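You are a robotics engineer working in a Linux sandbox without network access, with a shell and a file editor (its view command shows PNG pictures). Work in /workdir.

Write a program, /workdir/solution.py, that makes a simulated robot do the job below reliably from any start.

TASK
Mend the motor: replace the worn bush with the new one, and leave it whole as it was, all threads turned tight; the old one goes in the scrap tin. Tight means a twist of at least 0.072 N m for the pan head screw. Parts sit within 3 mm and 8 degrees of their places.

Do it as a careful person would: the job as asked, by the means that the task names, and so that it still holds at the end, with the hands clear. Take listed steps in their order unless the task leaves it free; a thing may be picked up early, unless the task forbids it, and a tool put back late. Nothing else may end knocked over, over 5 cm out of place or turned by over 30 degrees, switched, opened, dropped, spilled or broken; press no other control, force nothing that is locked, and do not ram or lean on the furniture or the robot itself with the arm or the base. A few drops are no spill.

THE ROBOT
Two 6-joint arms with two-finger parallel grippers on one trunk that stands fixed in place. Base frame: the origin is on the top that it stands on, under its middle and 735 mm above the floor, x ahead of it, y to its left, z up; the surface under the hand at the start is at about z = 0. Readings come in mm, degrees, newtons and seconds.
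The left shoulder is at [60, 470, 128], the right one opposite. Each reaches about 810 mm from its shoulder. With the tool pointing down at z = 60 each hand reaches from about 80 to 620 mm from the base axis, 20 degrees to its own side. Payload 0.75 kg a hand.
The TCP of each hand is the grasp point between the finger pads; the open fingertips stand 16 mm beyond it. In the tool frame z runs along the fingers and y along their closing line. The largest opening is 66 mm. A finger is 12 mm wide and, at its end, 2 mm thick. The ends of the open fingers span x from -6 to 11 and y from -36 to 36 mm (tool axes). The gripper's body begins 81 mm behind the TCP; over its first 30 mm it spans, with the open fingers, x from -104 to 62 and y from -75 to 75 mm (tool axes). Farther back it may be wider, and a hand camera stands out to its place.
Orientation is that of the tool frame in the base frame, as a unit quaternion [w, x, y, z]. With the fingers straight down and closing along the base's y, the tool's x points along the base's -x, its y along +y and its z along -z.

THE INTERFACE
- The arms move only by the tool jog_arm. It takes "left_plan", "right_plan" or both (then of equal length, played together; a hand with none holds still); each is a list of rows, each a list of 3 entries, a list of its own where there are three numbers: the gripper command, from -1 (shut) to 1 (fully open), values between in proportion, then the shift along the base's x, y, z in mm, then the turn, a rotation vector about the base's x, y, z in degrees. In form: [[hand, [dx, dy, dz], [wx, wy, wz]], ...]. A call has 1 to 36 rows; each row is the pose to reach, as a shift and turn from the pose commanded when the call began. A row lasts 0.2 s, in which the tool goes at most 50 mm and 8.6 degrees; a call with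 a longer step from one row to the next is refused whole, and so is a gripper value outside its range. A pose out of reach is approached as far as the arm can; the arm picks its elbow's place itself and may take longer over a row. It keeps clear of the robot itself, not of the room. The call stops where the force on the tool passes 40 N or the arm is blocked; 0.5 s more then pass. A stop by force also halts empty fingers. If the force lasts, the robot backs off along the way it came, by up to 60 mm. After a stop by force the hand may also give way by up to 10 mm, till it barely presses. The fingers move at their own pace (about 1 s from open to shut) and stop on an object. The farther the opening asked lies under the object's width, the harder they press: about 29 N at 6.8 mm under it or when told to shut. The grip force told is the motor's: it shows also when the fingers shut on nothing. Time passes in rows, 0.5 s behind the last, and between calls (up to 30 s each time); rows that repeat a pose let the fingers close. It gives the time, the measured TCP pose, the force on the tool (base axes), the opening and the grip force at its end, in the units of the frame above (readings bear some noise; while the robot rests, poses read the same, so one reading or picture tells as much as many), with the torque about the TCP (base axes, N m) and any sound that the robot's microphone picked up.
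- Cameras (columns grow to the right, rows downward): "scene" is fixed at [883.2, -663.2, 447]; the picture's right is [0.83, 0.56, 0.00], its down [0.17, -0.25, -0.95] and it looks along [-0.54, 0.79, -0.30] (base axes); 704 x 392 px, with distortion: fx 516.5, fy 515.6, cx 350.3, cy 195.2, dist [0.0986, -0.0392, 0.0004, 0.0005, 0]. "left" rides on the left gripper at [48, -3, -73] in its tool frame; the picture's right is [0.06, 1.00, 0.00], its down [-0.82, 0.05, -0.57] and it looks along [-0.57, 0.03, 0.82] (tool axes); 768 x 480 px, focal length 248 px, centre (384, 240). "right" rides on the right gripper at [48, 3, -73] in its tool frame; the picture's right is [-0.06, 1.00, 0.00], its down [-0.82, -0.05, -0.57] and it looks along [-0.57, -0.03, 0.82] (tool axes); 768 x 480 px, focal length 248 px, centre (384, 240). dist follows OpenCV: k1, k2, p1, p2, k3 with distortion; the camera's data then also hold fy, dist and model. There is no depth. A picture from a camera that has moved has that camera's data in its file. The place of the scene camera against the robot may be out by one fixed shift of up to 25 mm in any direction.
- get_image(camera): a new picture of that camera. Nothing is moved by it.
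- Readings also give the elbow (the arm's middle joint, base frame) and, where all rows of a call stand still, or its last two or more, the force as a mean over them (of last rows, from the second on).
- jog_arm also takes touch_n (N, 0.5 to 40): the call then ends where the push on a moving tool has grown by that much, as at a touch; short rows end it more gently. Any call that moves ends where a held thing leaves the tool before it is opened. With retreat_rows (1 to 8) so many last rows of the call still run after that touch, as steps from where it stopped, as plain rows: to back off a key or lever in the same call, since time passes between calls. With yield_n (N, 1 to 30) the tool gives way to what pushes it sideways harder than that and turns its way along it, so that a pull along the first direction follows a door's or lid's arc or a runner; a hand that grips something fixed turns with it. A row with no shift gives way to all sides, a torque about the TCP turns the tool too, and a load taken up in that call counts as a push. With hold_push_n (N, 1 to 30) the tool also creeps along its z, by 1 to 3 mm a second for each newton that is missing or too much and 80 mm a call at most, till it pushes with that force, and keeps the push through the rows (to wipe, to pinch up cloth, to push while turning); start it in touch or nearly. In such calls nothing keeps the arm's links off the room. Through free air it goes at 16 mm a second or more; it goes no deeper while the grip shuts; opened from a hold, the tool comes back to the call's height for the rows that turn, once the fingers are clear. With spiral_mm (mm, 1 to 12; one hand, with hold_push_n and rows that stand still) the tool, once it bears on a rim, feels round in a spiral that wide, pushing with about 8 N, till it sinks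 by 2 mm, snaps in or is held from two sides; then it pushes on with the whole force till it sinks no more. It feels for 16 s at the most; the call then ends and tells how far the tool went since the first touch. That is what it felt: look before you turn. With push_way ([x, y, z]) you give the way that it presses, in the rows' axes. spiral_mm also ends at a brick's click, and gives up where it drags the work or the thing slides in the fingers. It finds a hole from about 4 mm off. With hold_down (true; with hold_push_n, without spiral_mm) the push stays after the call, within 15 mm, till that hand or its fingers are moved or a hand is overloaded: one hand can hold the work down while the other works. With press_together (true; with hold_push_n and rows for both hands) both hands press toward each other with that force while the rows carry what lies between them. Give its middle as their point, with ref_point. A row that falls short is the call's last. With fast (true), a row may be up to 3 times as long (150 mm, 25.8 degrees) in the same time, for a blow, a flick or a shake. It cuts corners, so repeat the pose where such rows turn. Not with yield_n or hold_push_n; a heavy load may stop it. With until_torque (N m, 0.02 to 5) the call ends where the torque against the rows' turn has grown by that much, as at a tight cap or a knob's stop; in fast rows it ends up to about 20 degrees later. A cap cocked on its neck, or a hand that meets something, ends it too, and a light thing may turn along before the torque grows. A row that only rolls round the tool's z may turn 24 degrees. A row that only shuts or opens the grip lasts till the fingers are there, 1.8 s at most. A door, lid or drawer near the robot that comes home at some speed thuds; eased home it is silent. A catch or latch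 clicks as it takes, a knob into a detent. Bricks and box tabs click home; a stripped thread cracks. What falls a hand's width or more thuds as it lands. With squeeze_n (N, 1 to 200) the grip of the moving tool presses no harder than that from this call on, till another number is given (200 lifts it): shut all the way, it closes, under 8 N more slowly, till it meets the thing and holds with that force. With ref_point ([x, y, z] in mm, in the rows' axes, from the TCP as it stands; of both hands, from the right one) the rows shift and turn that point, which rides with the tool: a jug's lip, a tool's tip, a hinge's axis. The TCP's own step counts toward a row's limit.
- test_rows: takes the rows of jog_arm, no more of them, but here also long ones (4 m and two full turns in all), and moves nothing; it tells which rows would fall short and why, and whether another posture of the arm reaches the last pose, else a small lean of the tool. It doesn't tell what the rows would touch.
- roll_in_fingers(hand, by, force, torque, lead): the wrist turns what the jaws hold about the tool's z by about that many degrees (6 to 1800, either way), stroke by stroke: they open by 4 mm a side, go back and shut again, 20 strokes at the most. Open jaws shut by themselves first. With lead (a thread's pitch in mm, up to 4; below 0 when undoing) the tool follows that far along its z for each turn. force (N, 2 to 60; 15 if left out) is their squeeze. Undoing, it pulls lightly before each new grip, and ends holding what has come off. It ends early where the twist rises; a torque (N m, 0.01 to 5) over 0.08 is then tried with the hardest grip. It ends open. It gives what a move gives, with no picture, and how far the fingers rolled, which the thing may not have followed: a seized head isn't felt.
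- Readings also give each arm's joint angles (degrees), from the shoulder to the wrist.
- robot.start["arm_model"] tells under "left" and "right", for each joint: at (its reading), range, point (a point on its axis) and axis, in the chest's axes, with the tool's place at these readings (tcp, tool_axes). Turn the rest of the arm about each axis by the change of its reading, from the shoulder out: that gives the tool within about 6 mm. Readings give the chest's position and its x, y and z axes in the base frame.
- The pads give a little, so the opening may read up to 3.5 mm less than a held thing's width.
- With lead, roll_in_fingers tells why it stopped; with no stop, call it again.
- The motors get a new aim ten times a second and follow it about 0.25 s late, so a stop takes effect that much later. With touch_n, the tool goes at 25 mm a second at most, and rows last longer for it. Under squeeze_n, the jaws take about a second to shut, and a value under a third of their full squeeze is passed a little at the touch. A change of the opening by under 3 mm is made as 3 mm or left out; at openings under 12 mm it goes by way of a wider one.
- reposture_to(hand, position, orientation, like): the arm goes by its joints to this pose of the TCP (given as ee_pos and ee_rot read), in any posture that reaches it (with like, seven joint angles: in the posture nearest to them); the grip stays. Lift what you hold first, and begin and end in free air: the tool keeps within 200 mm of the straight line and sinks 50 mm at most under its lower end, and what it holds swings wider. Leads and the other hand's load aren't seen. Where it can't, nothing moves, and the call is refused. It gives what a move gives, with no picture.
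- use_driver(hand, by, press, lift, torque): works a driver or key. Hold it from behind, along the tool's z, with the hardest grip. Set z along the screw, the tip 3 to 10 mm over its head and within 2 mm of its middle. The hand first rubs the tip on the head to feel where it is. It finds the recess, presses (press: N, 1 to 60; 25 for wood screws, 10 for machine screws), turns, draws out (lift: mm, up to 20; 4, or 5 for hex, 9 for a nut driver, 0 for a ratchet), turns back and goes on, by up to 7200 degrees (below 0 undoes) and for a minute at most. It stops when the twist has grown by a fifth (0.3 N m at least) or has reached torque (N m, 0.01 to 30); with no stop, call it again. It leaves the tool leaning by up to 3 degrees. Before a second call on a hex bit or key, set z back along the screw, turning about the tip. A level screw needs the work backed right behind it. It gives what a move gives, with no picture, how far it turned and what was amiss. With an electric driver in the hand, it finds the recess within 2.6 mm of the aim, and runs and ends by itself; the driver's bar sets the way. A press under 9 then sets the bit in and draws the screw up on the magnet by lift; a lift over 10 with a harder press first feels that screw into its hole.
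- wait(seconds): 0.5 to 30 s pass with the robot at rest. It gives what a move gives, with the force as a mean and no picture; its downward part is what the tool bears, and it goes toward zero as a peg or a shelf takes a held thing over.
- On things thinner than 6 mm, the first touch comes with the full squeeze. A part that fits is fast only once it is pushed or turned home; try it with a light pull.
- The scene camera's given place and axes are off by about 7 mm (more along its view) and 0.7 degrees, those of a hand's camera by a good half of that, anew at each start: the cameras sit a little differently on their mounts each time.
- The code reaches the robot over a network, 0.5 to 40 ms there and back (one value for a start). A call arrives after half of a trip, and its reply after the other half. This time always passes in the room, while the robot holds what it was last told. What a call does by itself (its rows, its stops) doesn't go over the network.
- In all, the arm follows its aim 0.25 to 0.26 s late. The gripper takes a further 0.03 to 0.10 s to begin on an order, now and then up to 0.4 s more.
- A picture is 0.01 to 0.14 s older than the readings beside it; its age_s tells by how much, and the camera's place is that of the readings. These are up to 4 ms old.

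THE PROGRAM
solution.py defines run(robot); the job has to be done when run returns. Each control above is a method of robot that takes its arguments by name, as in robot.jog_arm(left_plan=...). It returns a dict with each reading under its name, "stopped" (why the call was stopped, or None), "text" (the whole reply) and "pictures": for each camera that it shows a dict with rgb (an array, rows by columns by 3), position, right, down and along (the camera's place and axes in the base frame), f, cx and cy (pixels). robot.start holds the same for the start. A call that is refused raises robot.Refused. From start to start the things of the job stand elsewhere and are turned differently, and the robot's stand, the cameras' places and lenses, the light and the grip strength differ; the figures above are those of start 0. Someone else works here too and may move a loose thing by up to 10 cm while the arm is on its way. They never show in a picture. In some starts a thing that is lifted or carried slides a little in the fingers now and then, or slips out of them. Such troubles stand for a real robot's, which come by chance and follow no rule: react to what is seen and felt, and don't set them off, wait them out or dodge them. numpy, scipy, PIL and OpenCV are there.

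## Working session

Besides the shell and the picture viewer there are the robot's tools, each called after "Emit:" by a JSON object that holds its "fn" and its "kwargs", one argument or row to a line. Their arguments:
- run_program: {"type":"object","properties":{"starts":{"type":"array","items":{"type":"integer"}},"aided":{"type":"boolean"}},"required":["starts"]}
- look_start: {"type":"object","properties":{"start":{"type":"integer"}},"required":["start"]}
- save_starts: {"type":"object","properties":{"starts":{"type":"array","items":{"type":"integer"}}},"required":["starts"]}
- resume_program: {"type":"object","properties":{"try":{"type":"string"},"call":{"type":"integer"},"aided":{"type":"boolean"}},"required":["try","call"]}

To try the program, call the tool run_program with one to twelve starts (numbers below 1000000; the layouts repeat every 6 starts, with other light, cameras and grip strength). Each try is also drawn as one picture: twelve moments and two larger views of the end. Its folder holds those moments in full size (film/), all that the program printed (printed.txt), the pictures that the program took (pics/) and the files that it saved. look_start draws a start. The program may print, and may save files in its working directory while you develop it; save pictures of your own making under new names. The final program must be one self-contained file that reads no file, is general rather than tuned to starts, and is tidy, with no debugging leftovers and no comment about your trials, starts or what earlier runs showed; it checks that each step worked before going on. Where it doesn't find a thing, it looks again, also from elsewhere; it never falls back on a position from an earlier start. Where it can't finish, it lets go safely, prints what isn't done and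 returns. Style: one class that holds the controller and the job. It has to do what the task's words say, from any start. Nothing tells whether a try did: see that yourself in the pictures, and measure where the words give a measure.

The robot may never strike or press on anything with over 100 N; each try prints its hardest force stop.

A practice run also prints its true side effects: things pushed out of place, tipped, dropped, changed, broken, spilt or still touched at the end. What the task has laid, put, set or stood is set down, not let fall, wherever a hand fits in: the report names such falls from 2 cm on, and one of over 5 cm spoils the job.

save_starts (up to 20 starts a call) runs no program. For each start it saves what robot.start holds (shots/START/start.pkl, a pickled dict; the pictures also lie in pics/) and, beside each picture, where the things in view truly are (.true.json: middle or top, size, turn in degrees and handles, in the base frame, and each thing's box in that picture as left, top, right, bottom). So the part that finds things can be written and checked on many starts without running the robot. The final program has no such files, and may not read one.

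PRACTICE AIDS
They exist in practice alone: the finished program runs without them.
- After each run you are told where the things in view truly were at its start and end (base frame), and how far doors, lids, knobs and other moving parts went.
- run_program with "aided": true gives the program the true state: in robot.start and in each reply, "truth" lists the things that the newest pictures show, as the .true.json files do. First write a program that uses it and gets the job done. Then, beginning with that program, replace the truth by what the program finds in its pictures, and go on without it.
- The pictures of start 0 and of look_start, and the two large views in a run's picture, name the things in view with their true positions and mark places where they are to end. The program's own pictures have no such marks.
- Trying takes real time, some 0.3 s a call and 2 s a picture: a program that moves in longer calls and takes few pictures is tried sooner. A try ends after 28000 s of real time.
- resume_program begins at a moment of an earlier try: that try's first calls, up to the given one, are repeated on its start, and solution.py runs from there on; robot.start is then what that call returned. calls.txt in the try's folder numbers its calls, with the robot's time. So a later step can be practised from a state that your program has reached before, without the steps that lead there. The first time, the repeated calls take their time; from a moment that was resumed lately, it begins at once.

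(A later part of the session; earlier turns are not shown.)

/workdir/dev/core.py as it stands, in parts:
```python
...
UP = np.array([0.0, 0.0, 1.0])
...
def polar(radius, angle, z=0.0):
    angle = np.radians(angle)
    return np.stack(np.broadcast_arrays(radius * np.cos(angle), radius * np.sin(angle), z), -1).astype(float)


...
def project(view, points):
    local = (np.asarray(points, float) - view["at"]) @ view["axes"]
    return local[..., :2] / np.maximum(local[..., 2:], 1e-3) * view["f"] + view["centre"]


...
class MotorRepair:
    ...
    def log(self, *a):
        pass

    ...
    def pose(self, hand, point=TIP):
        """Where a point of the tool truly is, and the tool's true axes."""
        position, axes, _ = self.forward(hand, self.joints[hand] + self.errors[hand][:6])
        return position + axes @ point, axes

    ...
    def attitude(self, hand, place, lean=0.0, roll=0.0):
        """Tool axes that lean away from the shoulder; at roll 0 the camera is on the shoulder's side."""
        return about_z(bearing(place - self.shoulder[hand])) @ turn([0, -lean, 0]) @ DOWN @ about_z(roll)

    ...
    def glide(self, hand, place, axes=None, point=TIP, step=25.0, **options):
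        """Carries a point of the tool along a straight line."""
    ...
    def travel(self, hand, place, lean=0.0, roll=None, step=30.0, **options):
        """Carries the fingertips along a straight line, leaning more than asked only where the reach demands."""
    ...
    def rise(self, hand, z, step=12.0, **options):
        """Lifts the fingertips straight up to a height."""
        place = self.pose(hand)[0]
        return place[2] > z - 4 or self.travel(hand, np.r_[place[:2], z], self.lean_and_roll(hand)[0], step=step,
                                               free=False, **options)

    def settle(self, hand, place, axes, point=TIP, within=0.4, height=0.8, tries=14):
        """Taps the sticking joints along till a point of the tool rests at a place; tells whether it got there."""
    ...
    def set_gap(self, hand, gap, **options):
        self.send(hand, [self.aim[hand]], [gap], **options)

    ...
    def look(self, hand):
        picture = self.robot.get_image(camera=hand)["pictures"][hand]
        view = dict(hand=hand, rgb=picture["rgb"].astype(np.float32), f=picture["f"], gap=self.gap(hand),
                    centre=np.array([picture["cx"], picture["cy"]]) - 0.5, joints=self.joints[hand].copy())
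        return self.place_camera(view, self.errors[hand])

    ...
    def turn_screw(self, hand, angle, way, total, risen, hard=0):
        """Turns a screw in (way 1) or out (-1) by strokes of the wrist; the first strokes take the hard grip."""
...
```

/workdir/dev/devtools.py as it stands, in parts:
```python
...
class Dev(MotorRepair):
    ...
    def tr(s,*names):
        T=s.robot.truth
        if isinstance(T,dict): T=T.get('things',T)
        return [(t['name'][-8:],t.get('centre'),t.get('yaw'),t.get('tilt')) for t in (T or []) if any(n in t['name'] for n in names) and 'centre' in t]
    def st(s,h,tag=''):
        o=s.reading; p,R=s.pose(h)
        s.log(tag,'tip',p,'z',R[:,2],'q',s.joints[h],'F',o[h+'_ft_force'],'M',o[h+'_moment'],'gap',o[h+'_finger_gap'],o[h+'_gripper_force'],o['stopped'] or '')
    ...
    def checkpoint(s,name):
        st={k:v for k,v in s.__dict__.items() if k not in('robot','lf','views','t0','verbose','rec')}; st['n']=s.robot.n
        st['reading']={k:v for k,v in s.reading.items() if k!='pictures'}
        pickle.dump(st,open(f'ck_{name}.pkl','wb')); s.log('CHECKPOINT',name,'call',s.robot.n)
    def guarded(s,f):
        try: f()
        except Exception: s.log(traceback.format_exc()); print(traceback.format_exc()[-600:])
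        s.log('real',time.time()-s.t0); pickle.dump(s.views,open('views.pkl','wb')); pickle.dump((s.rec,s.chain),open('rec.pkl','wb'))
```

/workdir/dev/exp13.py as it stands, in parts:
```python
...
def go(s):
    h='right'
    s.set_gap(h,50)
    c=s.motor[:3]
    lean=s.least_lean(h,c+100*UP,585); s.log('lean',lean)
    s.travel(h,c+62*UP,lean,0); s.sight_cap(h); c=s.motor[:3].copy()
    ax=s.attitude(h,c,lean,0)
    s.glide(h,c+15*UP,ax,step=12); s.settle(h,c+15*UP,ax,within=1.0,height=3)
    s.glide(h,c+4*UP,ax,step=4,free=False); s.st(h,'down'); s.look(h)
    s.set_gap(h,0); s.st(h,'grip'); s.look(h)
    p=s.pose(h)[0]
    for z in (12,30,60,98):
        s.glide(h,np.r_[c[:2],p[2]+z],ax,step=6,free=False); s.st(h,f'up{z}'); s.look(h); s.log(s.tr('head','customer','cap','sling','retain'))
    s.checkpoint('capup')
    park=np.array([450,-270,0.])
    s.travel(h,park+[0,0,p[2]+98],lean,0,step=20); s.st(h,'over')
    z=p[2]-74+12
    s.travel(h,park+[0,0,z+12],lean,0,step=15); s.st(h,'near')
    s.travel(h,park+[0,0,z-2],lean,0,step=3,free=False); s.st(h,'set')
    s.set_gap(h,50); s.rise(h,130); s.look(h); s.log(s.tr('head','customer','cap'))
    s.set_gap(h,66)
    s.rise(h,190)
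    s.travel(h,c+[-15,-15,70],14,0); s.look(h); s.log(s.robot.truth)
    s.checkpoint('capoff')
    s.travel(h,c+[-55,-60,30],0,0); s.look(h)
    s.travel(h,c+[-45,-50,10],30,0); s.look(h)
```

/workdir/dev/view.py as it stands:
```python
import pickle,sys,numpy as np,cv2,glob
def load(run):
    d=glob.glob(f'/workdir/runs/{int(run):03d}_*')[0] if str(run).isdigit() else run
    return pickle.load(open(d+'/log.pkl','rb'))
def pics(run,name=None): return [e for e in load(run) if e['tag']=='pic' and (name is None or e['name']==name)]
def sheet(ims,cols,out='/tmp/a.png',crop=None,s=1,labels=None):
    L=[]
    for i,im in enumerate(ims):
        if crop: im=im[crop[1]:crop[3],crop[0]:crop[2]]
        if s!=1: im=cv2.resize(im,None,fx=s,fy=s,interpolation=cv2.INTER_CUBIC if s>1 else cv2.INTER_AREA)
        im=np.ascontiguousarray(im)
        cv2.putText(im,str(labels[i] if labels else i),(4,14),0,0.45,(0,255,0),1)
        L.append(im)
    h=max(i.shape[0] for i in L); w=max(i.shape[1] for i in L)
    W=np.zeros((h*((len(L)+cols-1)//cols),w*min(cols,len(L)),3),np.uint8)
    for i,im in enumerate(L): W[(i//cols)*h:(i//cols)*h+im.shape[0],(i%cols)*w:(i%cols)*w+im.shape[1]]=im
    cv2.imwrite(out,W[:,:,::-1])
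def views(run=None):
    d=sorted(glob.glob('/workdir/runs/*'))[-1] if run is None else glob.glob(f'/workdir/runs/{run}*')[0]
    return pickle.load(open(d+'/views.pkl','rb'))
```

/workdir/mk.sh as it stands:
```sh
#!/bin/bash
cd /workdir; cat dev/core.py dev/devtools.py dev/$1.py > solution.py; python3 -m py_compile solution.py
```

View /workdir/runs/025_start0/film.png

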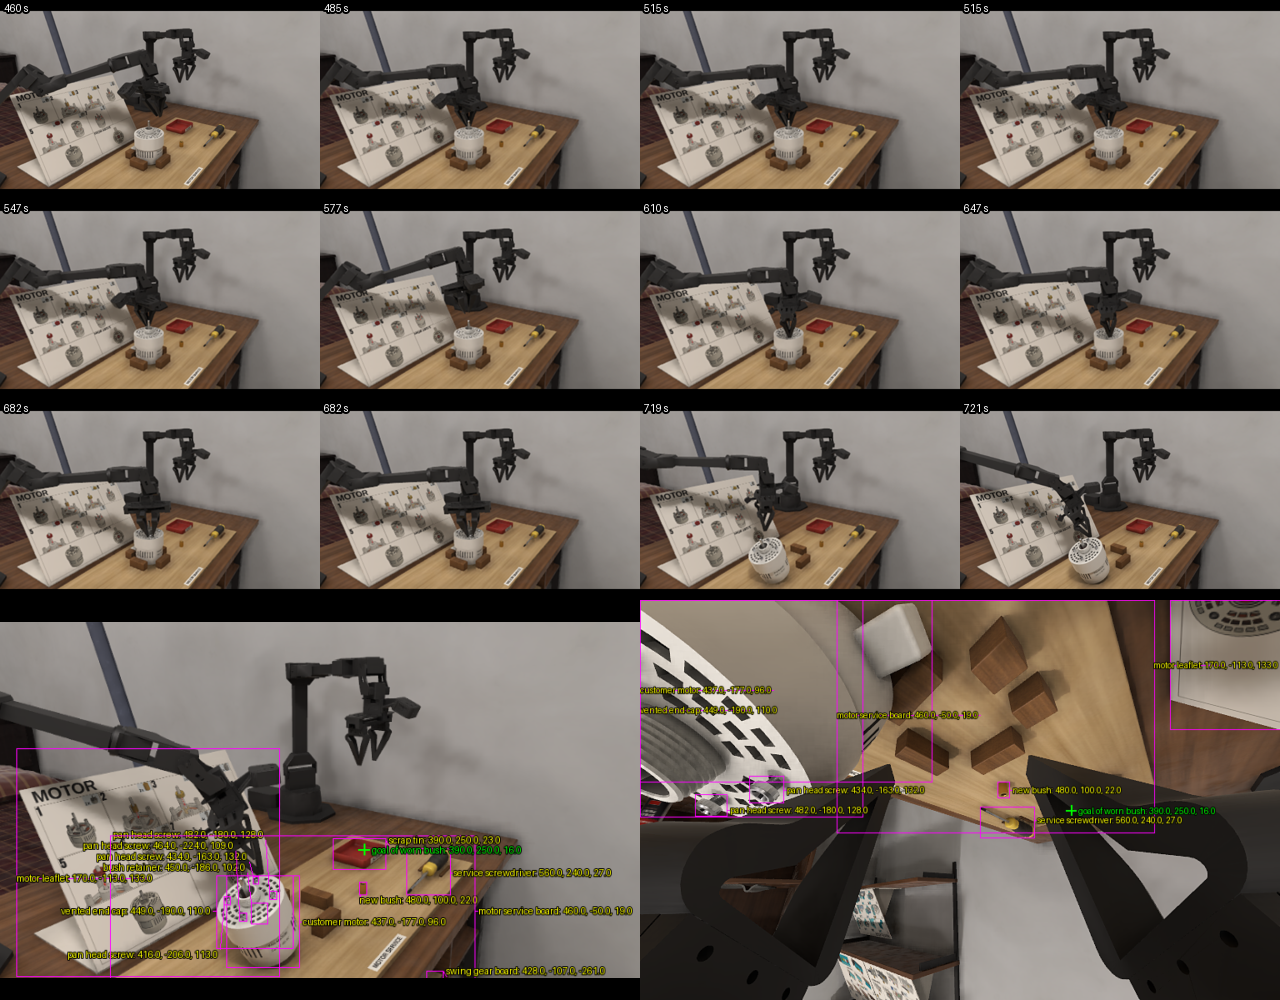

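View /tmp/a.png

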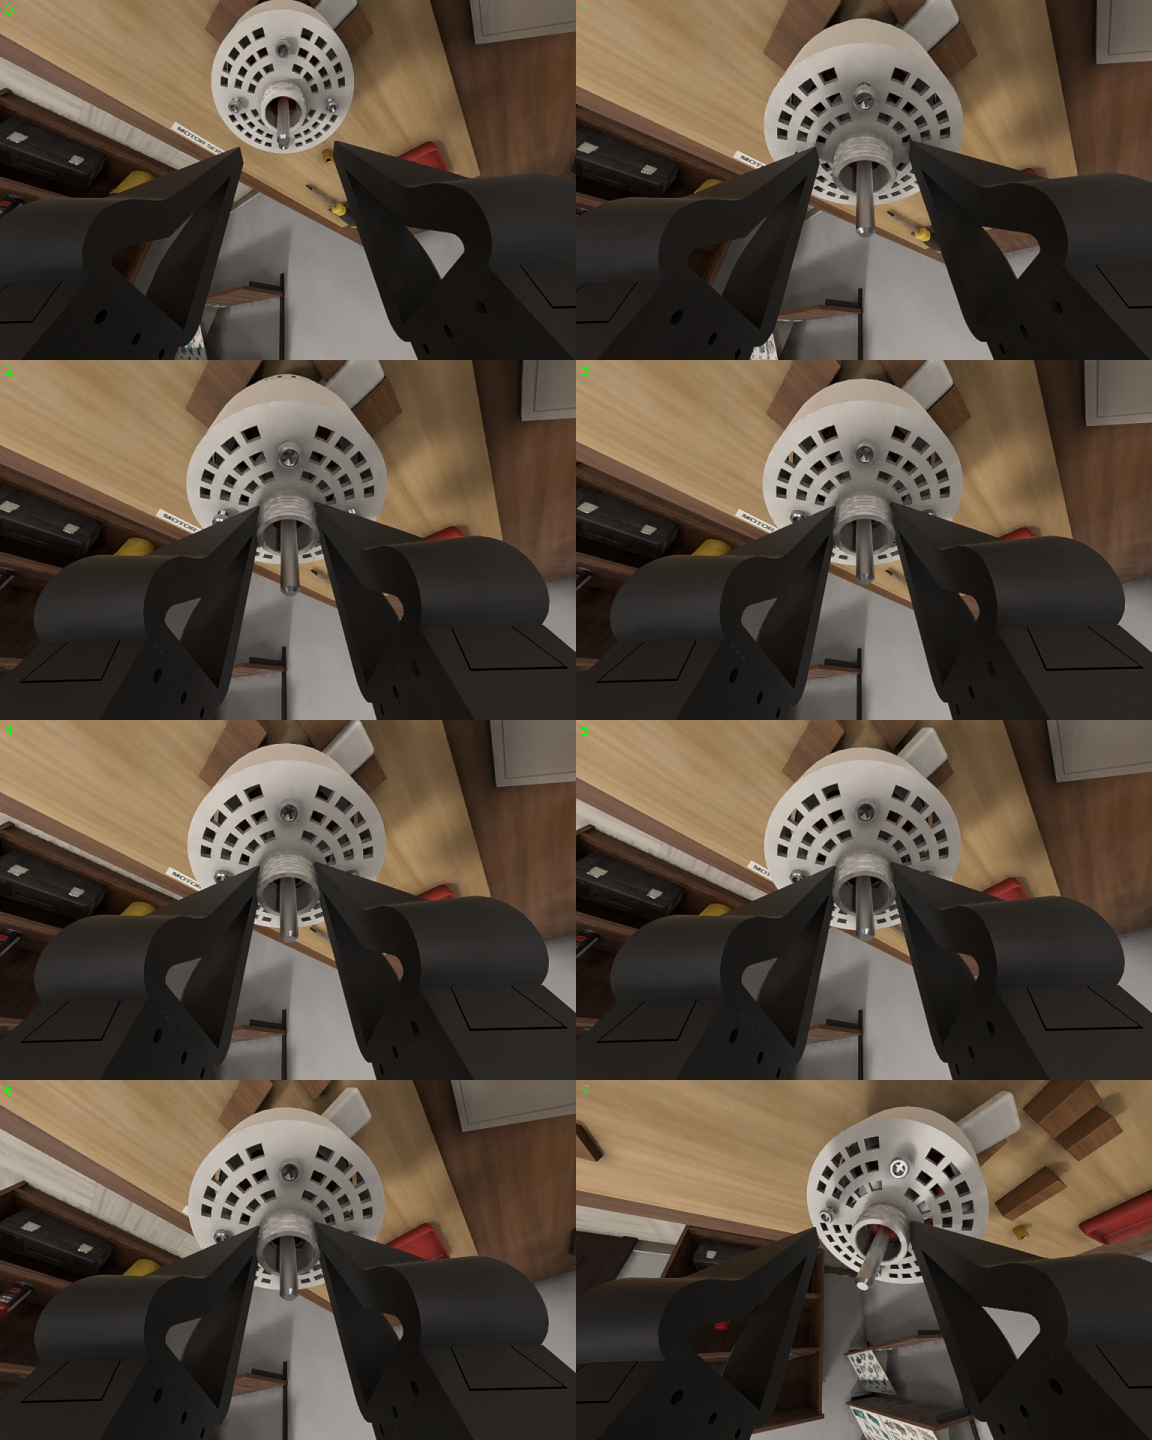

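```bash
cd /workdir; grep -v "\] view" runs/021_start0/log.txt | cut -c1-200 | tail -28
```

```text
[209 443s] 52 2470 top 6.5   [-0.59 -1.08  2.1 ] 8.0 19.5
[210 446s] 53 2518 top 6.5   [-0.9  -1.18  1.26] 8.2 10.5
[211 448s] 53 2518 top 6.5   [-0.77 -0.83  0.93] 8.0 20.2
[212 452s] 54 2565 top 6.5   [-0.75 -0.72  2.01] 8.0 19.8
[213 455s] 55 2612 top 6.5   [-0.05 -1.05  0.9 ] 8.3 10.0
[219 460s] [('ad screw', [405.0, -25.0, 110.0], 90.0, 0), ('ad screw', [405.0, -76.0, 115.0], 132.0, 0), ('ad screw', [456.0, -76.0, 110.0], 90.0, 0), ('ad screw', [456.0, -25.0, 115.0], 79.0, 0), ('e
[219 460s] CHECKPOINT u45 call 219
[220 461s] Traceback (most recent call last):
  File "solution.py", line 595, in guarded
    try: f()
         ~^^
  File "solution.py", line 600, in <lambda>
    s=Dev(robot,'/workdir/runs/017_start0/ck_u225.pkl'); s.guarded(lambda: go(s))
                                                                           ~~^^^
  File "solution.py", line 604, in go
    s.turn_screw(h,ang,-1,2600,0,2); s.rise(h,175); s.look(h); s.log(s.tr('head','customer')); s.checkpoint(f'u{ang}')
    ~~~~~~~~~~~~^^^^^^^^^^^^^^^^^^^
  File "solution.py", line 516, in turn_screw
    joints, ends, lean = self.straddle_screw(hand, angle, np.clip(risen - way * done / 360 * PITCH, 0, THREAD_LENGTH))
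                         ~~~~~~~~~~~~~~~~~~~^^^^^^^^^^^^^^^^^^^^^^^^^^^^^^^^^^^^^^^^^^^^^^^^^^^^^^^^^^^^^^^^^^^^^^^^^^
  File "solution.py", line 497, in straddle_screw
    self.glide(hand, high, self.attitude(hand, high, max(lean, self.least_lean(hand, high)), middle))
    ~~~~~~~~~~^^^^^^^^^^^^^^^^^^^^^^^^^^^^^^^^^^^^^^^^^^^^^^^^^^^^^^^^^^^^^^^^^^^^^^^^^^^^^^^^^^^^^^^
  File "solution.py", line 252, in glide
    raise Unfinished(f"a place is out of the {hand} arm's reach")
<run_path>.Unfinished: a place is out of the right arm's reach

[220 461s] real 391.48
```

```bash
cd /workdir
python3 - <<'E'
import re
s=open('dev/exp13.py').read()
s=s.replace("    s.set_gap(h,50)\n    c=s.motor","    s.turn_screw(h,45,-1,450,4.8,0); s.rise(h,175); s.look(h); s.log(s.tr('head','customer')); s.checkpoint('undone')\n    s.set_gap(h,50)\n    c=s.motor",1)
s=s.replace("s.log(s.tr('head','customer','cap','sling','retain'))\n","s.log(s.tr('head','customer','cap','sling','retain'))\n        if s.tr('customer')[0][1][2]>92: return\n")
open('dev/exp13.py','w').write(s)
E
./mk.sh exp13
```

```text
(no output)
```

Emit:
{"fn": "resume_program", "kwargs": {
  "try": "022_start0",
  "call": 289,
  "aided": true
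}}

```text
start 0: the program ran to its end; ended at 773 s after 52 calls; force stops 0; side effects: none; picture: runs/026_start0/film.png
truly, at the start (base frame, mm): new bush middle [480.0, 100.0, 22.0], turned 90.0 degrees; vented end cap middle [430.0, -50.0, 104.0], turned 90.0 degrees; pan head screw middle [405.0, -75.0, 110.0], turned 90.0 degrees; pan head screw middle [455.0, -75.0, 110.0], turned 90.0 degrees; pan head screw middle [455.0, -25.0, 110.0], turned 90.0 degrees; scrap tin top [390.0, 250.0, 16.0], turned 90.0 degrees; motor leaflet middle [170.0, -113.0, 133.0], turned 88.0 degrees; customer motor middle [415.0, -50.0, 87.0], turned 90.0 degrees; motor service board middle [460.0, -50.0, 19.0], turned 90.0 degrees; scrap tin middle [390.0, 250.0, 23.0], turned 90.0 degrees; service screwdriver middle [560.0, 240.0, 27.0], turned -90.0 degrees
truly, at the end (base frame, mm): new bush middle [480.0, 100.0, 22.0], turned 90.0 degrees; oil slinger middle [431.0, -51.0, 114.0], turned 76.0 degrees; vented end cap middle [453.0, -273.0, 42.0], turned 68.0 degrees; bush retainer middle [431.0, -50.0, 95.0], turned 90.0 degrees; pan head screw middle [440.0, -239.0, 48.0], turned -143.0 degrees; pan head screw middle [421.0, -286.0, 48.0], turned -72.0 degrees; pan head screw middle [488.0, -258.0, 48.0], turned 44.0 degrees; scrap tin top [390.0, 250.0, 16.0], turned 90.0 degrees; customer motor middle [416.0, -50.0, 87.0], turned 90.0 degrees; motor service board middle [460.0, -50.0, 19.0], turned 90.0 degrees; motor leaflet middle [170.0, -113.0, 133.0], turned 88.0 degrees; scrap tin middle [390.0, 250.0, 23.0], turned 90.0 degrees; service screwdriver middle [560.0, 240.0, 27.0], turned -90.0 degrees; swing gear board middle [428.0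, -107.0, -261.0], turned 90.0 degrees
```

```bash
cd /workdir; ./L 400 | tail -24; python3 - <<'E'
import sys; sys.path.insert(0,'dev')
from view import *
V=views(); print(len(V)); sheet([v['rgb'] for v in V[-8:]],2,crop=(128,0,640,330),s=1.2)
E
```

```text
[306 734s]  10 475 top 6.5   [-0.11 -0.06  1.41] 8.3 11.0
[310 738s] [('ad screw', [405.0, -25.0, 115.0], -136.0, 0), ('ad screw', [405.0, -76.0, 115.0], -50.0, 0), ('ad screw', [456.0, -76.0, 115.0], -110.0, 0), ('ad screw', [456.0, -25.0, 115.0], 65.0, 0), ('er motor', [416.0, -50.0, 87.0], 90.0, 0)]
[310 738s] CHECKPOINT undone call 310
[311 739s] lean 14.75
[313 745s] cap moved [-0.2  -0.1  -0.11] [0.18 0.08 0.14] 43
[315 747s] settled 1 [-0.02  0.17 -2.31  0.25  0.19 -0.27]
[316 748s] down tip [426.26 -48.04 118.29] z [ 0.17  0.19 -0.97] q [49.1  31.35 63.65 -1.32 70.56 -6.71] F [1.2, 0.5, 0.7] M [-0.03, 0.05, 0.06] gap 50.3 0.2 
[318 750s] grip tip [427.14 -48.47 117.33] z [ 0.17  0.19 -0.97] q [48.99 31.37 63.81 -1.3  70.3  -6.7 ] F [0.6, 0.6, 3.7] M [-0.16, -0.02, 0.01] gap 29.0 29.2 
[320 751s] up12 tip [427.52 -48.02 129.74] z [ 0.16  0.19 -0.97] q [48.85 31.37 61.41 -0.91 72.8  -7.32] F [-1.4, -0.2, -2.8] M [-0.01, -0.04, -0.06] gap 29.0 28.8 
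[321 751s] [(' end cap', [431.0, -51.0, 116.0], 90.0, 1), ('retainer', [431.0, -50.0, 95.0], 90.0, 0), ('ad screw', [406.0, -24.0, 122.0], -121.0, 1), ('ad screw', [406.0, -75.0, 123.0], -50.0, 1), ('ad screw', [457.0, -75.0, 122.0], -110.0, 1), ('ad screw', [457.0, -24.0, 122.0], 66.0, 1), ('er motor', [416.0, -50.0, 87.0], 90.0, 0)]
[322 752s] up30 tip [428.33 -48.54 148.18] z [ 0.17  0.19 -0.97] q [48.86 31.34 57.93 -1.21 76.36 -7.31] F [0.2, -0.7, -2.3] M [0.07, -0.02, 0.03] gap 29.0 29.1 
[323 752s] [(' end cap', [432.0, -51.0, 135.0], 90.0, 1), ('retainer', [431.0, -50.0, 95.0], 90.0, 0), ('ad screw', [407.0, -25.0, 141.0], -121.0, 1), ('ad screw', [406.0, -76.0, 141.0], -50.0, 1), ('ad screw', [458.0, -76.0, 141.0], -110.0, 1), ('ad screw', [458.0, -25.0, 141.0], 66.0, 1), ('er motor', [416.0, -50.0, 87.0], 90.0, 0)]
[324 753s] up60 tip [426.74 -48.62 178.52] z [ 0.17  0.19 -0.97] q [49.05 31.26 52.3  -1.39 81.81 -6.82] F [-4.7, -5.0, -3.3] M [0.04, -0.06, -0.07] gap 29.0 29.4 
[325 753s] [(' end cap', [430.0, -52.0, 164.0], 89.0, 0), ('ad screw', [405.0, -25.0, 171.0], -121.0, 0), ('ad screw', [405.0, -76.0, 171.0], -51.0, 0), ('ad screw', [456.0, -76.0, 171.0], -110.0, 0), ('ad screw', [457.0, -25.0, 171.0], 65.0, 0), ('er motor', [416.0, -50.0, 87.0], 90.0, 0)]
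[326 755s] up98 tip [425.7  -48.91 216.02] z [ 0.17  0.19 -0.97] q [49.08 33.3  41.5  -1.31 90.7  -6.9 ] F [-4.3, -5.5, -3.2] M [0.0, -0.05, -0.07] gap 28.9 29.1 
[327 755s] [(' end cap', [429.0, -52.0, 202.0], 89.0, 1), ('ad screw', [404.0, -25.0, 208.0], -121.0, 1), ('ad screw', [403.0, -76.0, 209.0], -51.0, 1), ('ad screw', [454.0, -77.0, 208.0], -110.0, 1), ('ad screw', [455.0, -25.0, 208.0], 65.0, 1), ('er motor', [416.0, -50.0, 87.0], 90.0, 0)]
[327 755s] CHECKPOINT capup call 327
[328 758s] over tip [ 450.26 -270.53  214.07] z [ 0.22  0.12 -0.97] q [26.94  5.27 84.21 -0.93 76.39 -7.49] F [4.1, 2.6, 0.7] M [-0.03, 0.03, -0.06] gap 28.9 28.4 
[329 761s] near tip [ 449.01 -270.51   67.99] z [ 0.23  0.12 -0.97] q [ 27.15  11.12 105.34  -1.19  49.    -6.81] F [1.2, 0.1, 0.8] M [0.0, 0.05, 0.0] gap 28.9 28.7 
[330 762s] set tip [ 450.33 -270.31   55.5 ] z [ 0.23  0.11 -0.97] q [ 27.17  12.36 106.28  -1.41  46.69  -6.8 ] F [0.1, -1.3, 3.5] M [-0.01, -0.02, -0.05] gap 28.9 29.4 
[333 765s] [(' end cap', [453.0, -273.0, 42.0], 68.0, 0), ('ad screw', [440.0, -239.0, 48.0], -143.0, 0), ('ad screw', [421.0, -286.0, 48.0], -72.0, 0), ('ad screw', [469.0, -307.0, 48.0], -131.0, 0), ('ad screw', [488.0, -258.0, 48.0], 44.0, 0), ('er motor', [416.0, -50.0, 87.0], 90.0, 0)]
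[337 770s] [{'name': 'new bush', 'centre': [480.0, 100.0, 22.0], 'size': [16.0, 15.0, 20.0], 'yaw': 90.0, 'tilt': 0, 'foot_top_z': [12.0, 32.0]}, {'name': 'oil slinger', 'centre': [431.0, -51.0, 114.0], 'size': [20.0, 19.0, 8.0], 'yaw': 76.0, 'tilt': 0, 'foot_top_z': [110.0, 118.0]}, {'name': 'vented end cap', 'centre': [453.0, -273.0, 42.0], 'size': [104.0, 104.0, 59.0], 'yaw': 68.0, 'tilt': 0, '
[337 770s] CHECKPOINT capoff call 337
[341 773s] real 105.77
13
```

View /tmp/a.png

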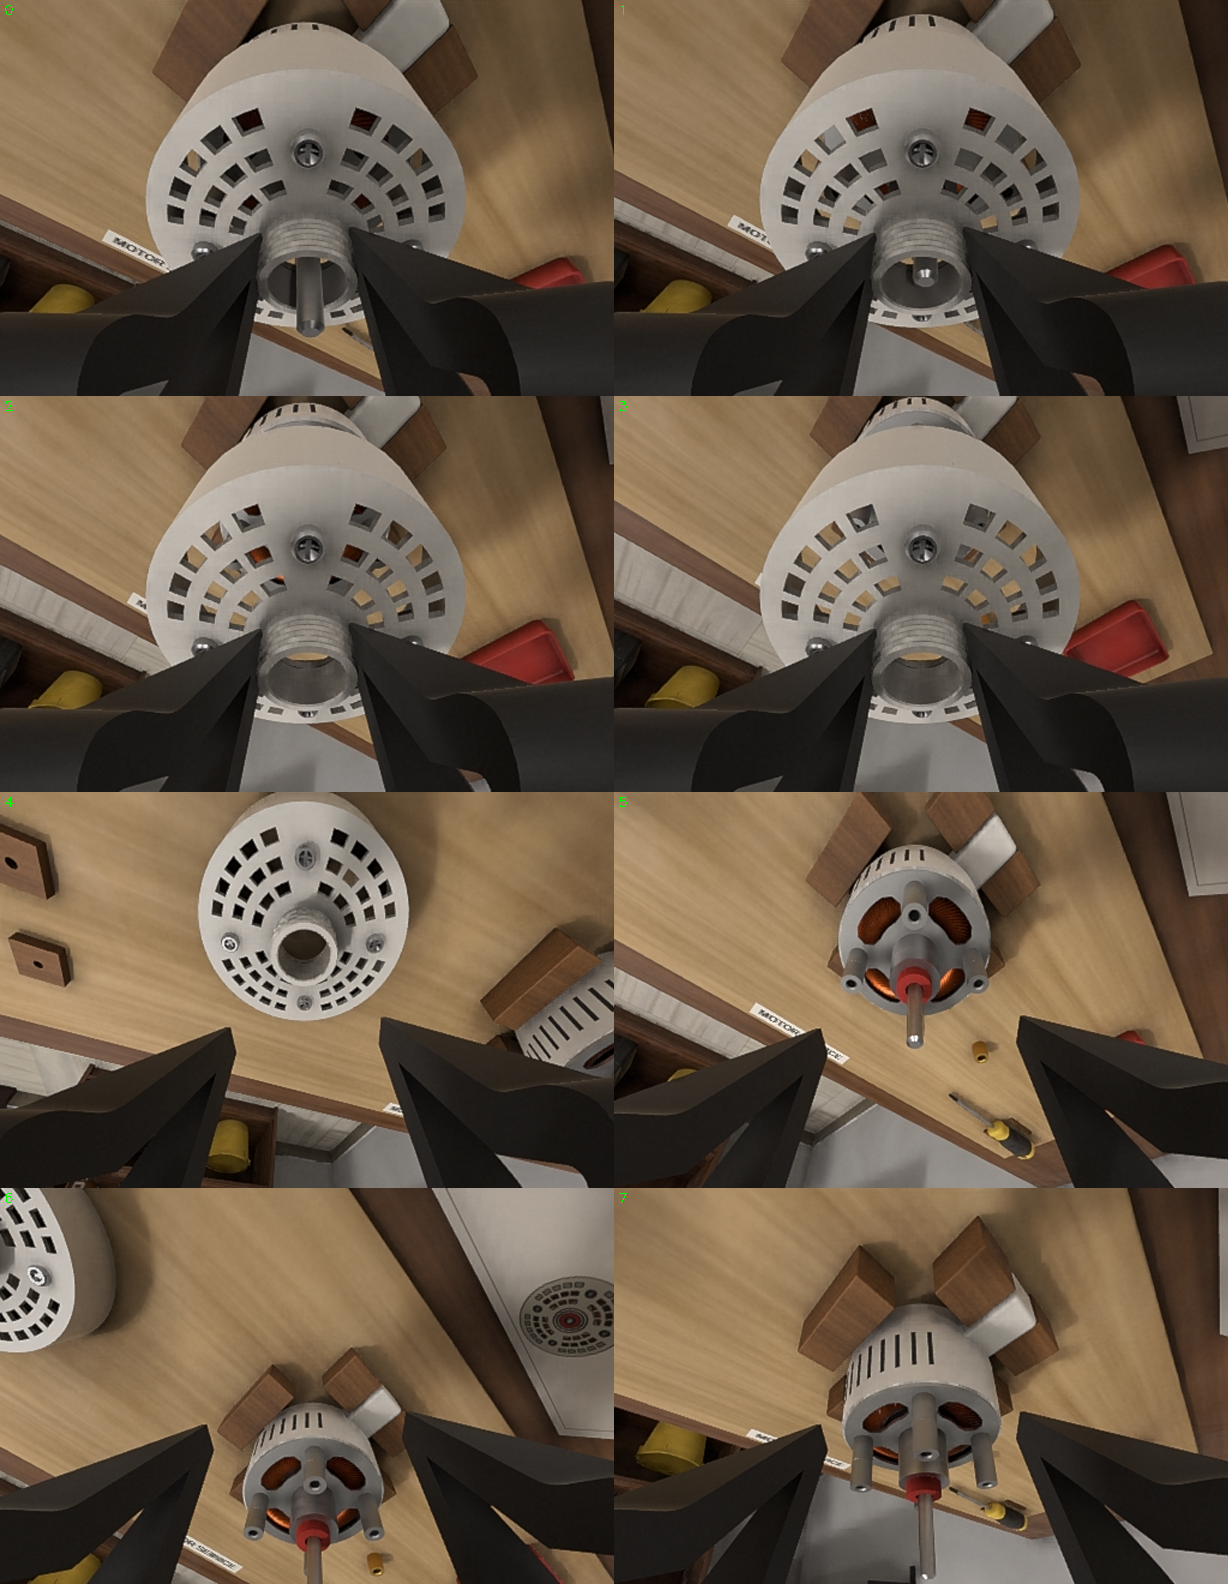

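```bash
cd /workdir
cat > dev/exp14.py <<'E'

def run(robot):
    s=Dev(robot,'/workdir/runs/026_start0/ck_capoff.pkl'); s.guarded(lambda: go(s))
def T(s,*n):
    return [(t['name'][-8:],t['centre'],t['size'],t['tilt']) for t in s.robot.truth if any(k in t['name'] for k in n) and 'centre' in t]
def go(s):
    h='right'; c=s.motor[:3]*[1,1,0]
    for name,w,foot,zt,park in (('slinger',20,110,112.5,[350,-190,0]),('retainer',28,80,96,[345,-250,0]),('felt',22,None,None,[340,-310,0]),('worn',16,None,None,[345,70,0])):
        lean=12
        s.travel(h,c+185*UP,lean,0); s.set_gap(h,w+14); s.look(h); s.log(T(s,'sling','retain','felt','ring','worn','wick','customer'))
        if foot is None:
            t=[t for t in s.robot.truth if name in t['name'] or (name=='felt' and ('ring' in t['name'] or 'wick' in t['name']))][0]; foot,top=t['foot_top_z']; zt=max(foot+2.5,top-8); s.log(t)
        ax=s.attitude(h,c,lean,0)
        s.glide(h,c+(zt+14)*UP,ax,step=12); s.settle(h,c+(zt+14)*UP,ax,within=1.0,height=3); s.look(h)
        s.glide(h,c+(zt+.5)*UP,ax,step=4,free=False); s.st(h,'down')
        s.set_gap(h,w-6); s.st(h,'grip'); s.look(h)
        p=s.pose(h)[0]
        for z in (10,162-foot+8):
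            s.glide(h,np.r_[c[:2],p[2]+z],ax,step=6,free=False); s.st(h,f'up{z}'); s.look(h); s.log(T(s,name,'customer'))
        if T(s,'customer')[0][1][2]>89: return
        s.checkpoint(name+'_up')
        park=np.array(park,float); top=s.pose(h)[0][2]
        s.travel(h,park+top*UP,lean,0,step=20)
        z=p[2]-foot+12
        s.travel(h,park+[0,0,z+10],lean,0,step=15)
        s.travel(h,park+[0,0,z-1],lean,0,step=3,free=False); s.st(h,'set')
        s.set_gap(h,w+14); s.rise(h,z+35); s.look(h); s.log(T(s,name))
        s.rise(h,185); s.checkpoint(name+'_off')
    s.travel(h,c+185*UP,lean,0); s.look(h)
    s.travel(h,c+[-25,-25,150],5,0); s.look(h)
E
./mk.sh exp14
```

```text
(no output)
```

Emit:
{"fn": "resume_program", "kwargs": {
  "try": "026_start0",
  "call": 337,
  "aided": true
}}

```text
start 0: the program ran to its end; ended at 864 s after 80 calls; force stops 0; side effects: none; picture: runs/027_start0/film.png
truly, at the start (base frame, mm): new bush middle [480.0, 100.0, 22.0], turned 90.0 degrees; vented end cap middle [430.0, -50.0, 104.0], turned 90.0 degrees; pan head screw middle [405.0, -75.0, 110.0], turned 90.0 degrees; pan head screw middle [455.0, -75.0, 110.0], turned 90.0 degrees; pan head screw middle [455.0, -25.0, 110.0], turned 90.0 degrees; scrap tin top [390.0, 250.0, 16.0], turned 90.0 degrees; motor leaflet middle [170.0, -113.0, 133.0], turned 88.0 degrees; customer motor middle [415.0, -50.0, 87.0], turned 90.0 degrees; motor service board middle [460.0, -50.0, 19.0], turned 90.0 degrees; scrap tin middle [390.0, 250.0, 23.0], turned 90.0 degrees; service screwdriver middle [560.0, 240.0, 27.0], turned -90.0 degrees
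truly, at the end (base frame, mm): new bush middle [480.0, 100.0, 22.0], turned 90.0 degrees; oil felt ring middle [346.0, -313.0, 16.0], turned 88.0 degrees; oil slinger middle [353.0, -192.0, 16.0], turned 72.0 degrees; vented end cap middle [453.0, -273.0, 42.0], turned 68.0 degrees; bush retainer middle [350.0, -252.0, 27.0], turned 78.0 degrees; pan head screw middle [440.0, -239.0, 48.0], turned -143.0 degrees; pan head screw middle [421.0, -286.0, 48.0], turned -72.0 degrees; pan head screw middle [488.0, -258.0, 48.0], turned 44.0 degrees; worn bush middle [352.0, 67.0, 22.0], turned 108.0 degrees; scrap tin top [390.0, 250.0, 16.0], turned 90.0 degrees; customer motor middle [416.0, -50.0, 87.0], turned 90.0 degrees; motor service board middle [460.0, -50.0, 19.0], turned 90.0 degrees; scrap tin middle [390.0, 250.0, 23.0], turned 90.0 degrees; motor leaflet middle [168.0, -111.0, 133.0], turned 88.0 degrees; service screwdriver middle [560.0, 240.0, 27.0], turned -90.0 degrees; swing gear board middle [428.0, -107.0, -261.0], turned 90.0 degrees
```

```bash
cd /workdir; ./L 300 | sed -e 's/ z \[.*F \[/ F [/' -e 's/M \[[^]]*\]//' | grep -v settled | cut -c1-230; python3 - <<'E'
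import sys; sys.path.insert(0,'dev')
from view import *
V=views(); print(len(V)); sheet([v['rgb'] for v in V[:24]],6,crop=(284,60,484,290),s=1.2)
E
```

```text
[340 772s] [(' slinger', [431.0, -51.0, 114.0], [20.0, 19.0, 8.0], 0), ('retainer', [431.0, -50.0, 95.0], [29.0, 28.0, 30.0], 0), ('er motor', [416.0, -50.0, 87.0], [96.0, 126.0, 150.0], 0)]
[343 775s] down tip [427.45 -46.97 118.13] F [3.8, 5.2, 1.0]  gap 33.8 0.0 
[344 776s] grip tip [427.15 -47.73 116.18] F [1.5, 1.7, 0.1]  gap 18.7 17.0 
[346 778s] up10 tip [427.81 -47.35 128.4 ] F [-0.2, 0.4, -3.1]  gap 18.7 17.6 
[347 778s] [(' slinger', [431.0, -50.0, 127.0], [20.0, 19.0, 8.0], 1), ('er motor', [416.0, -50.0, 87.0], [96.0, 126.0, 150.0], 0)]
[348 780s] up60 tip [427.16 -47.91 177.24] F [-4.1, -4.8, -1.5]  gap 18.7 16.9 
[349 780s] [(' slinger', [430.0, -51.0, 176.0], [20.0, 19.0, 8.0], 1), ('er motor', [416.0, -50.0, 87.0], [96.0, 126.0, 150.0], 0)]
[349 780s] CHECKPOINT slinger_up call 349
[352 786s] set tip [ 349.88 -190.57   18.46] F [0.7, 0.4, 1.8]  gap 18.7 17.3 
[355 788s] [(' slinger', [353.0, -192.0, 16.0], [20.0, 19.0, 8.0], 0)]
[356 791s] CHECKPOINT slinger_off call 356
[359 794s] [('retainer', [431.0, -50.0, 95.0], [29.0, 28.0, 30.0], 0), ('er motor', [416.0, -50.0, 87.0], [96.0, 126.0, 150.0], 0)]
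[362 797s] down tip [427.47 -47.59  97.5 ] F [0.0, 0.7, 1.6]  gap 41.8 0.0 
[363 799s] grip tip [427.11 -47.51  96.52] F [-0.8, -2.6, 0.5]  gap 28.1 28.1 
[365 800s] up10 tip [426.59 -47.39 108.68] F [0.4, 0.7, -1.9]  gap 28.1 28.5 
[366 800s] [('retainer', [430.0, -50.0, 107.0], [29.0, 28.0, 30.0], 1), ('er motor', [416.0, -50.0, 87.0], [96.0, 126.0, 150.0], 0)]
[367 803s] up90 tip [427.32 -47.1  188.59] F [-4.1, -5.3, -3.3]  gap 28.1 28.4 
[368 803s] [('retainer', [431.0, -50.0, 187.0], [29.0, 28.0, 30.0], 1), ('er motor', [416.0, -50.0, 87.0], [96.0, 126.0, 150.0], 0)]
[368 803s] CHECKPOINT retainer_up call 368
[371 810s] set tip [ 345.85 -250.57   28.23] F [-0.6, 1.5, 2.2]  gap 28.1 28.5 
[374 812s] [('retainer', [350.0, -252.0, 27.0], [29.0, 28.0, 30.0], 0)]
[375 814s] CHECKPOINT retainer_off call 375
[378 817s] [('elt ring', [431.0, -51.0, 104.0], [22.0, 21.0, 8.0], 0), ('er motor', [416.0, -50.0, 87.0], [96.0, 126.0, 150.0], 0)]
[378 817s] {'name': 'oil felt ring', 'centre': [431.0, -51.0, 104.0], 'size': [22.0, 21.0, 8.0], 'yaw': 104.0, 'tilt': 0, 'foot_top_z': [100.0, 108.0]}
[381 820s] down tip [428.08 -48.1  103.61] F [1.2, 0.7, 1.5]  gap 36.1 0.0 
[382 822s] grip tip [426.63 -47.98 100.35] F [-0.1, -1.1, 1.9]  gap 18.8 12.0 
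[384 823s] up10 tip [426.72 -47.99 108.98] F [0.5, 0.5, -2.9]  gap 18.8 12.0 
[385 823s] [('elt ring', [431.0, -50.0, 113.0], [22.0, 21.0, 8.0], 0), ('er motor', [416.0, -50.0, 87.0], [96.0, 126.0, 150.0], 0)]
[386 826s] up70.0 tip [427.64 -48.34 171.29] F [-4.3, -4.6, -2.2]  gap 18.7 12.2 
[387 826s] [('elt ring', [432.0, -51.0, 175.0], [22.0, 21.0, 8.0], 0), ('er motor', [416.0, -50.0, 87.0], [96.0, 126.0, 150.0], 0)]
[387 826s] CHECKPOINT felt_up call 387
[390 833s] set tip [ 341.29 -311.67   13.57] F [-0.4, -1.2, 9.1]  gap 18.7 12.6 
[393 835s] [('elt ring', [346.0, -313.0, 16.0], [22.0, 21.0, 8.0], 0)]
[394 838s] CHECKPOINT felt_off call 394
[397 841s] [('orn bush', [430.0, -50.0, 90.0], [16.0, 15.0, 20.0], 0), ('er motor', [416.0, -50.0, 87.0], [96.0, 126.0, 150.0], 0)]
[397 841s] {'name': 'worn bush', 'centre': [430.0, -50.0, 90.0], 'size': [16.0, 15.0, 20.0], 'yaw': 99.0, 'tilt': 0, 'foot_top_z': [80.0, 100.0]}
[400 844s] down tip [426.53 -47.4   93.81] F [0.9, 0.8, 1.3]  gap 29.8 0.1 
[401 846s] grip tip [426.2  -48.91  90.85] F [-0.6, 0.2, 4.1]  gap 14.6 16.4 
[403 847s] up10 tip [426.03 -48.56  98.76] F [-2.2, -1.5, -2.8]  gap 14.6 16.6 
[404 847s] [('orn bush', [431.0, -50.0, 98.0], [16.0, 15.0, 20.0], 0), ('er motor', [416.0, -50.0, 87.0], [96.0, 126.0, 150.0], 0)]
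[405 850s] up90.0 tip [427.07 -47.92 183.26] F [-4.1, -5.4, -2.6]  gap 14.6 17.1 
[406 850s] [('orn bush', [432.0, -50.0, 183.0], [16.0, 15.0, 20.0], 0), ('er motor', [416.0, -50.0, 87.0], [96.0, 126.0, 150.0], 0)]
[406 850s] CHECKPOINT worn_up call 406
[409 856s] set tip [346.9   68.    23.16] F [-3.6, -7.8, 2.4]  gap 14.6 17.2 
[412 859s] [('orn bush', [352.0, 67.0, 22.0], [16.0, 15.0, 20.0], 0)]
[413 861s] CHECKPOINT worn_off call 413
[417 864s] real 80.75
26
```

View /tmp/a.png

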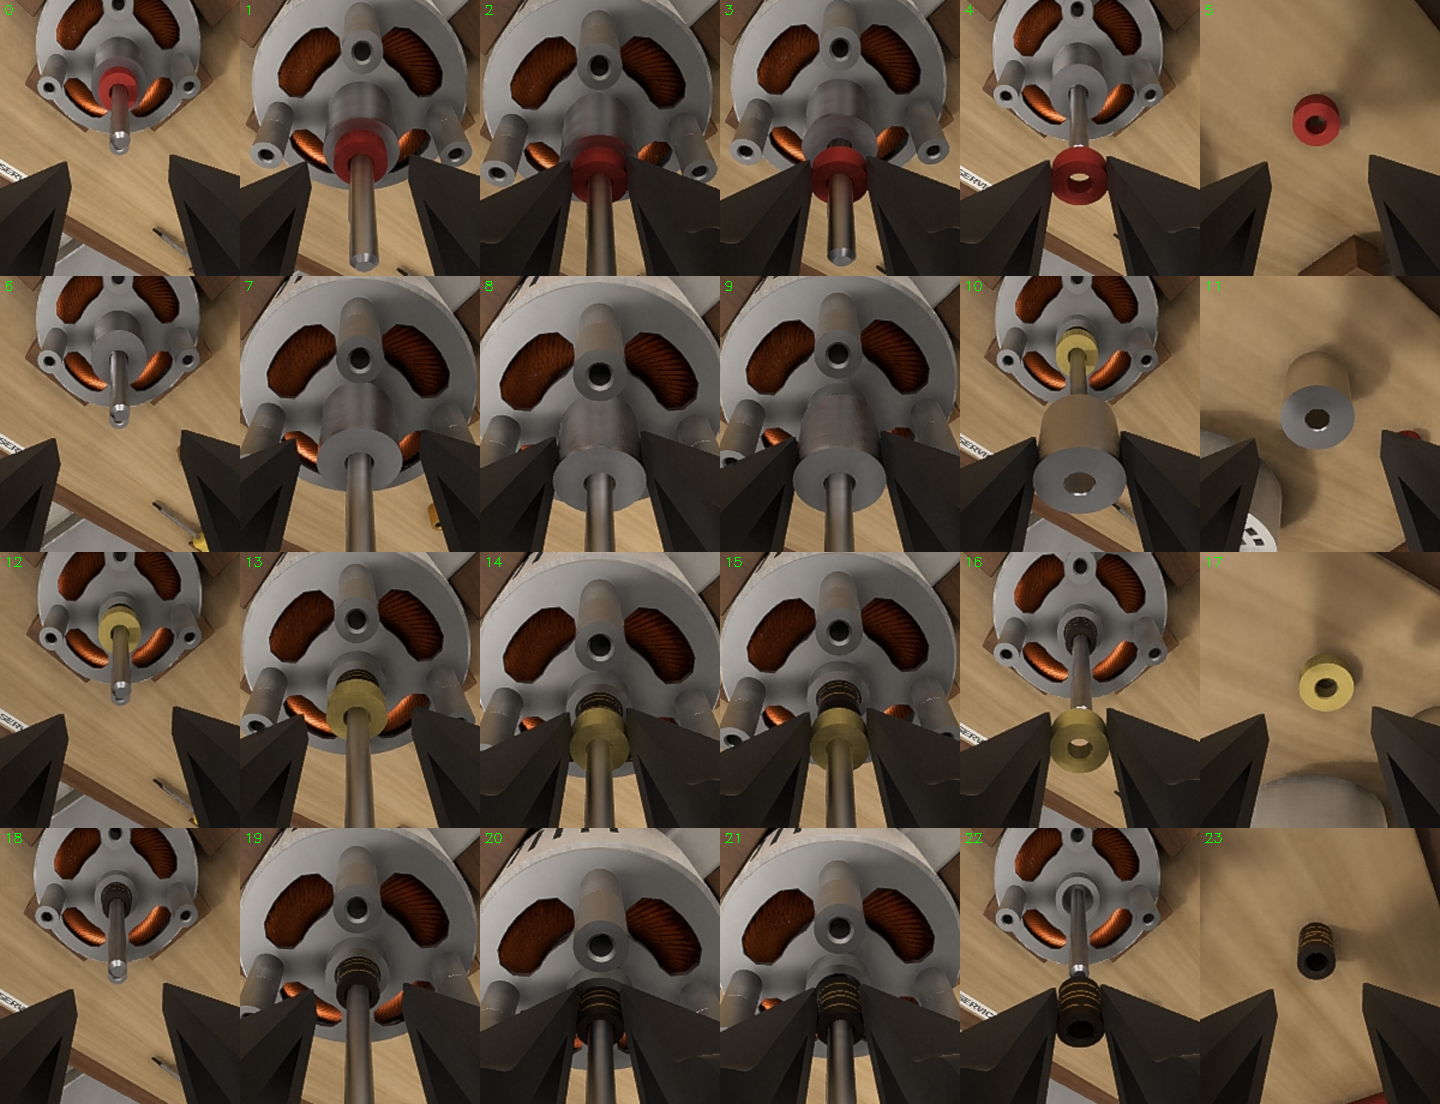

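```bash
cd /workdir
cat > dev/an10.py <<'E'
import sys; sys.path.insert(0,'/workdir/dev')
from view import *
from core import *
def ortho(v,c,z,half=48,s=6):
    g=np.stack(np.meshgrid(np.arange(-half,half,1/s),np.arange(-half,half,1/s)),-1)
    P=np.concatenate([g+c[:2],np.full(g.shape[:2]+(1,),z)],-1)
    p=project(v,P).astype(np.float32)
    return cv2.remap(v['rgb'],p[...,0],p[...,1],cv2.INTER_CUBIC)
if __name__=='__main__':
    V=views('027'); c=np.array([426.9,-47.8])
    ims=[]
    for i,z in ((19,112),(24,112),(25,112),(24,162),(25,86),(24,80)):
        im=ortho(V[i],c,z,52,4.5)
        for r in ((36,) if z==112 else (4,) if z==162 else (8.5,12) if z==86 else (48,)):
            for a in range(0,360,15):
                q=(polar(r,a)[:2]+52)*4.5; cv2.circle(im,(int(round(q[0])),int(round(q[1]))),1,(0,255,0),-1)
        ims.append(im)
    sheet(ims,3)
E
python3 dev/an10.py
```

```text
(no output)
```

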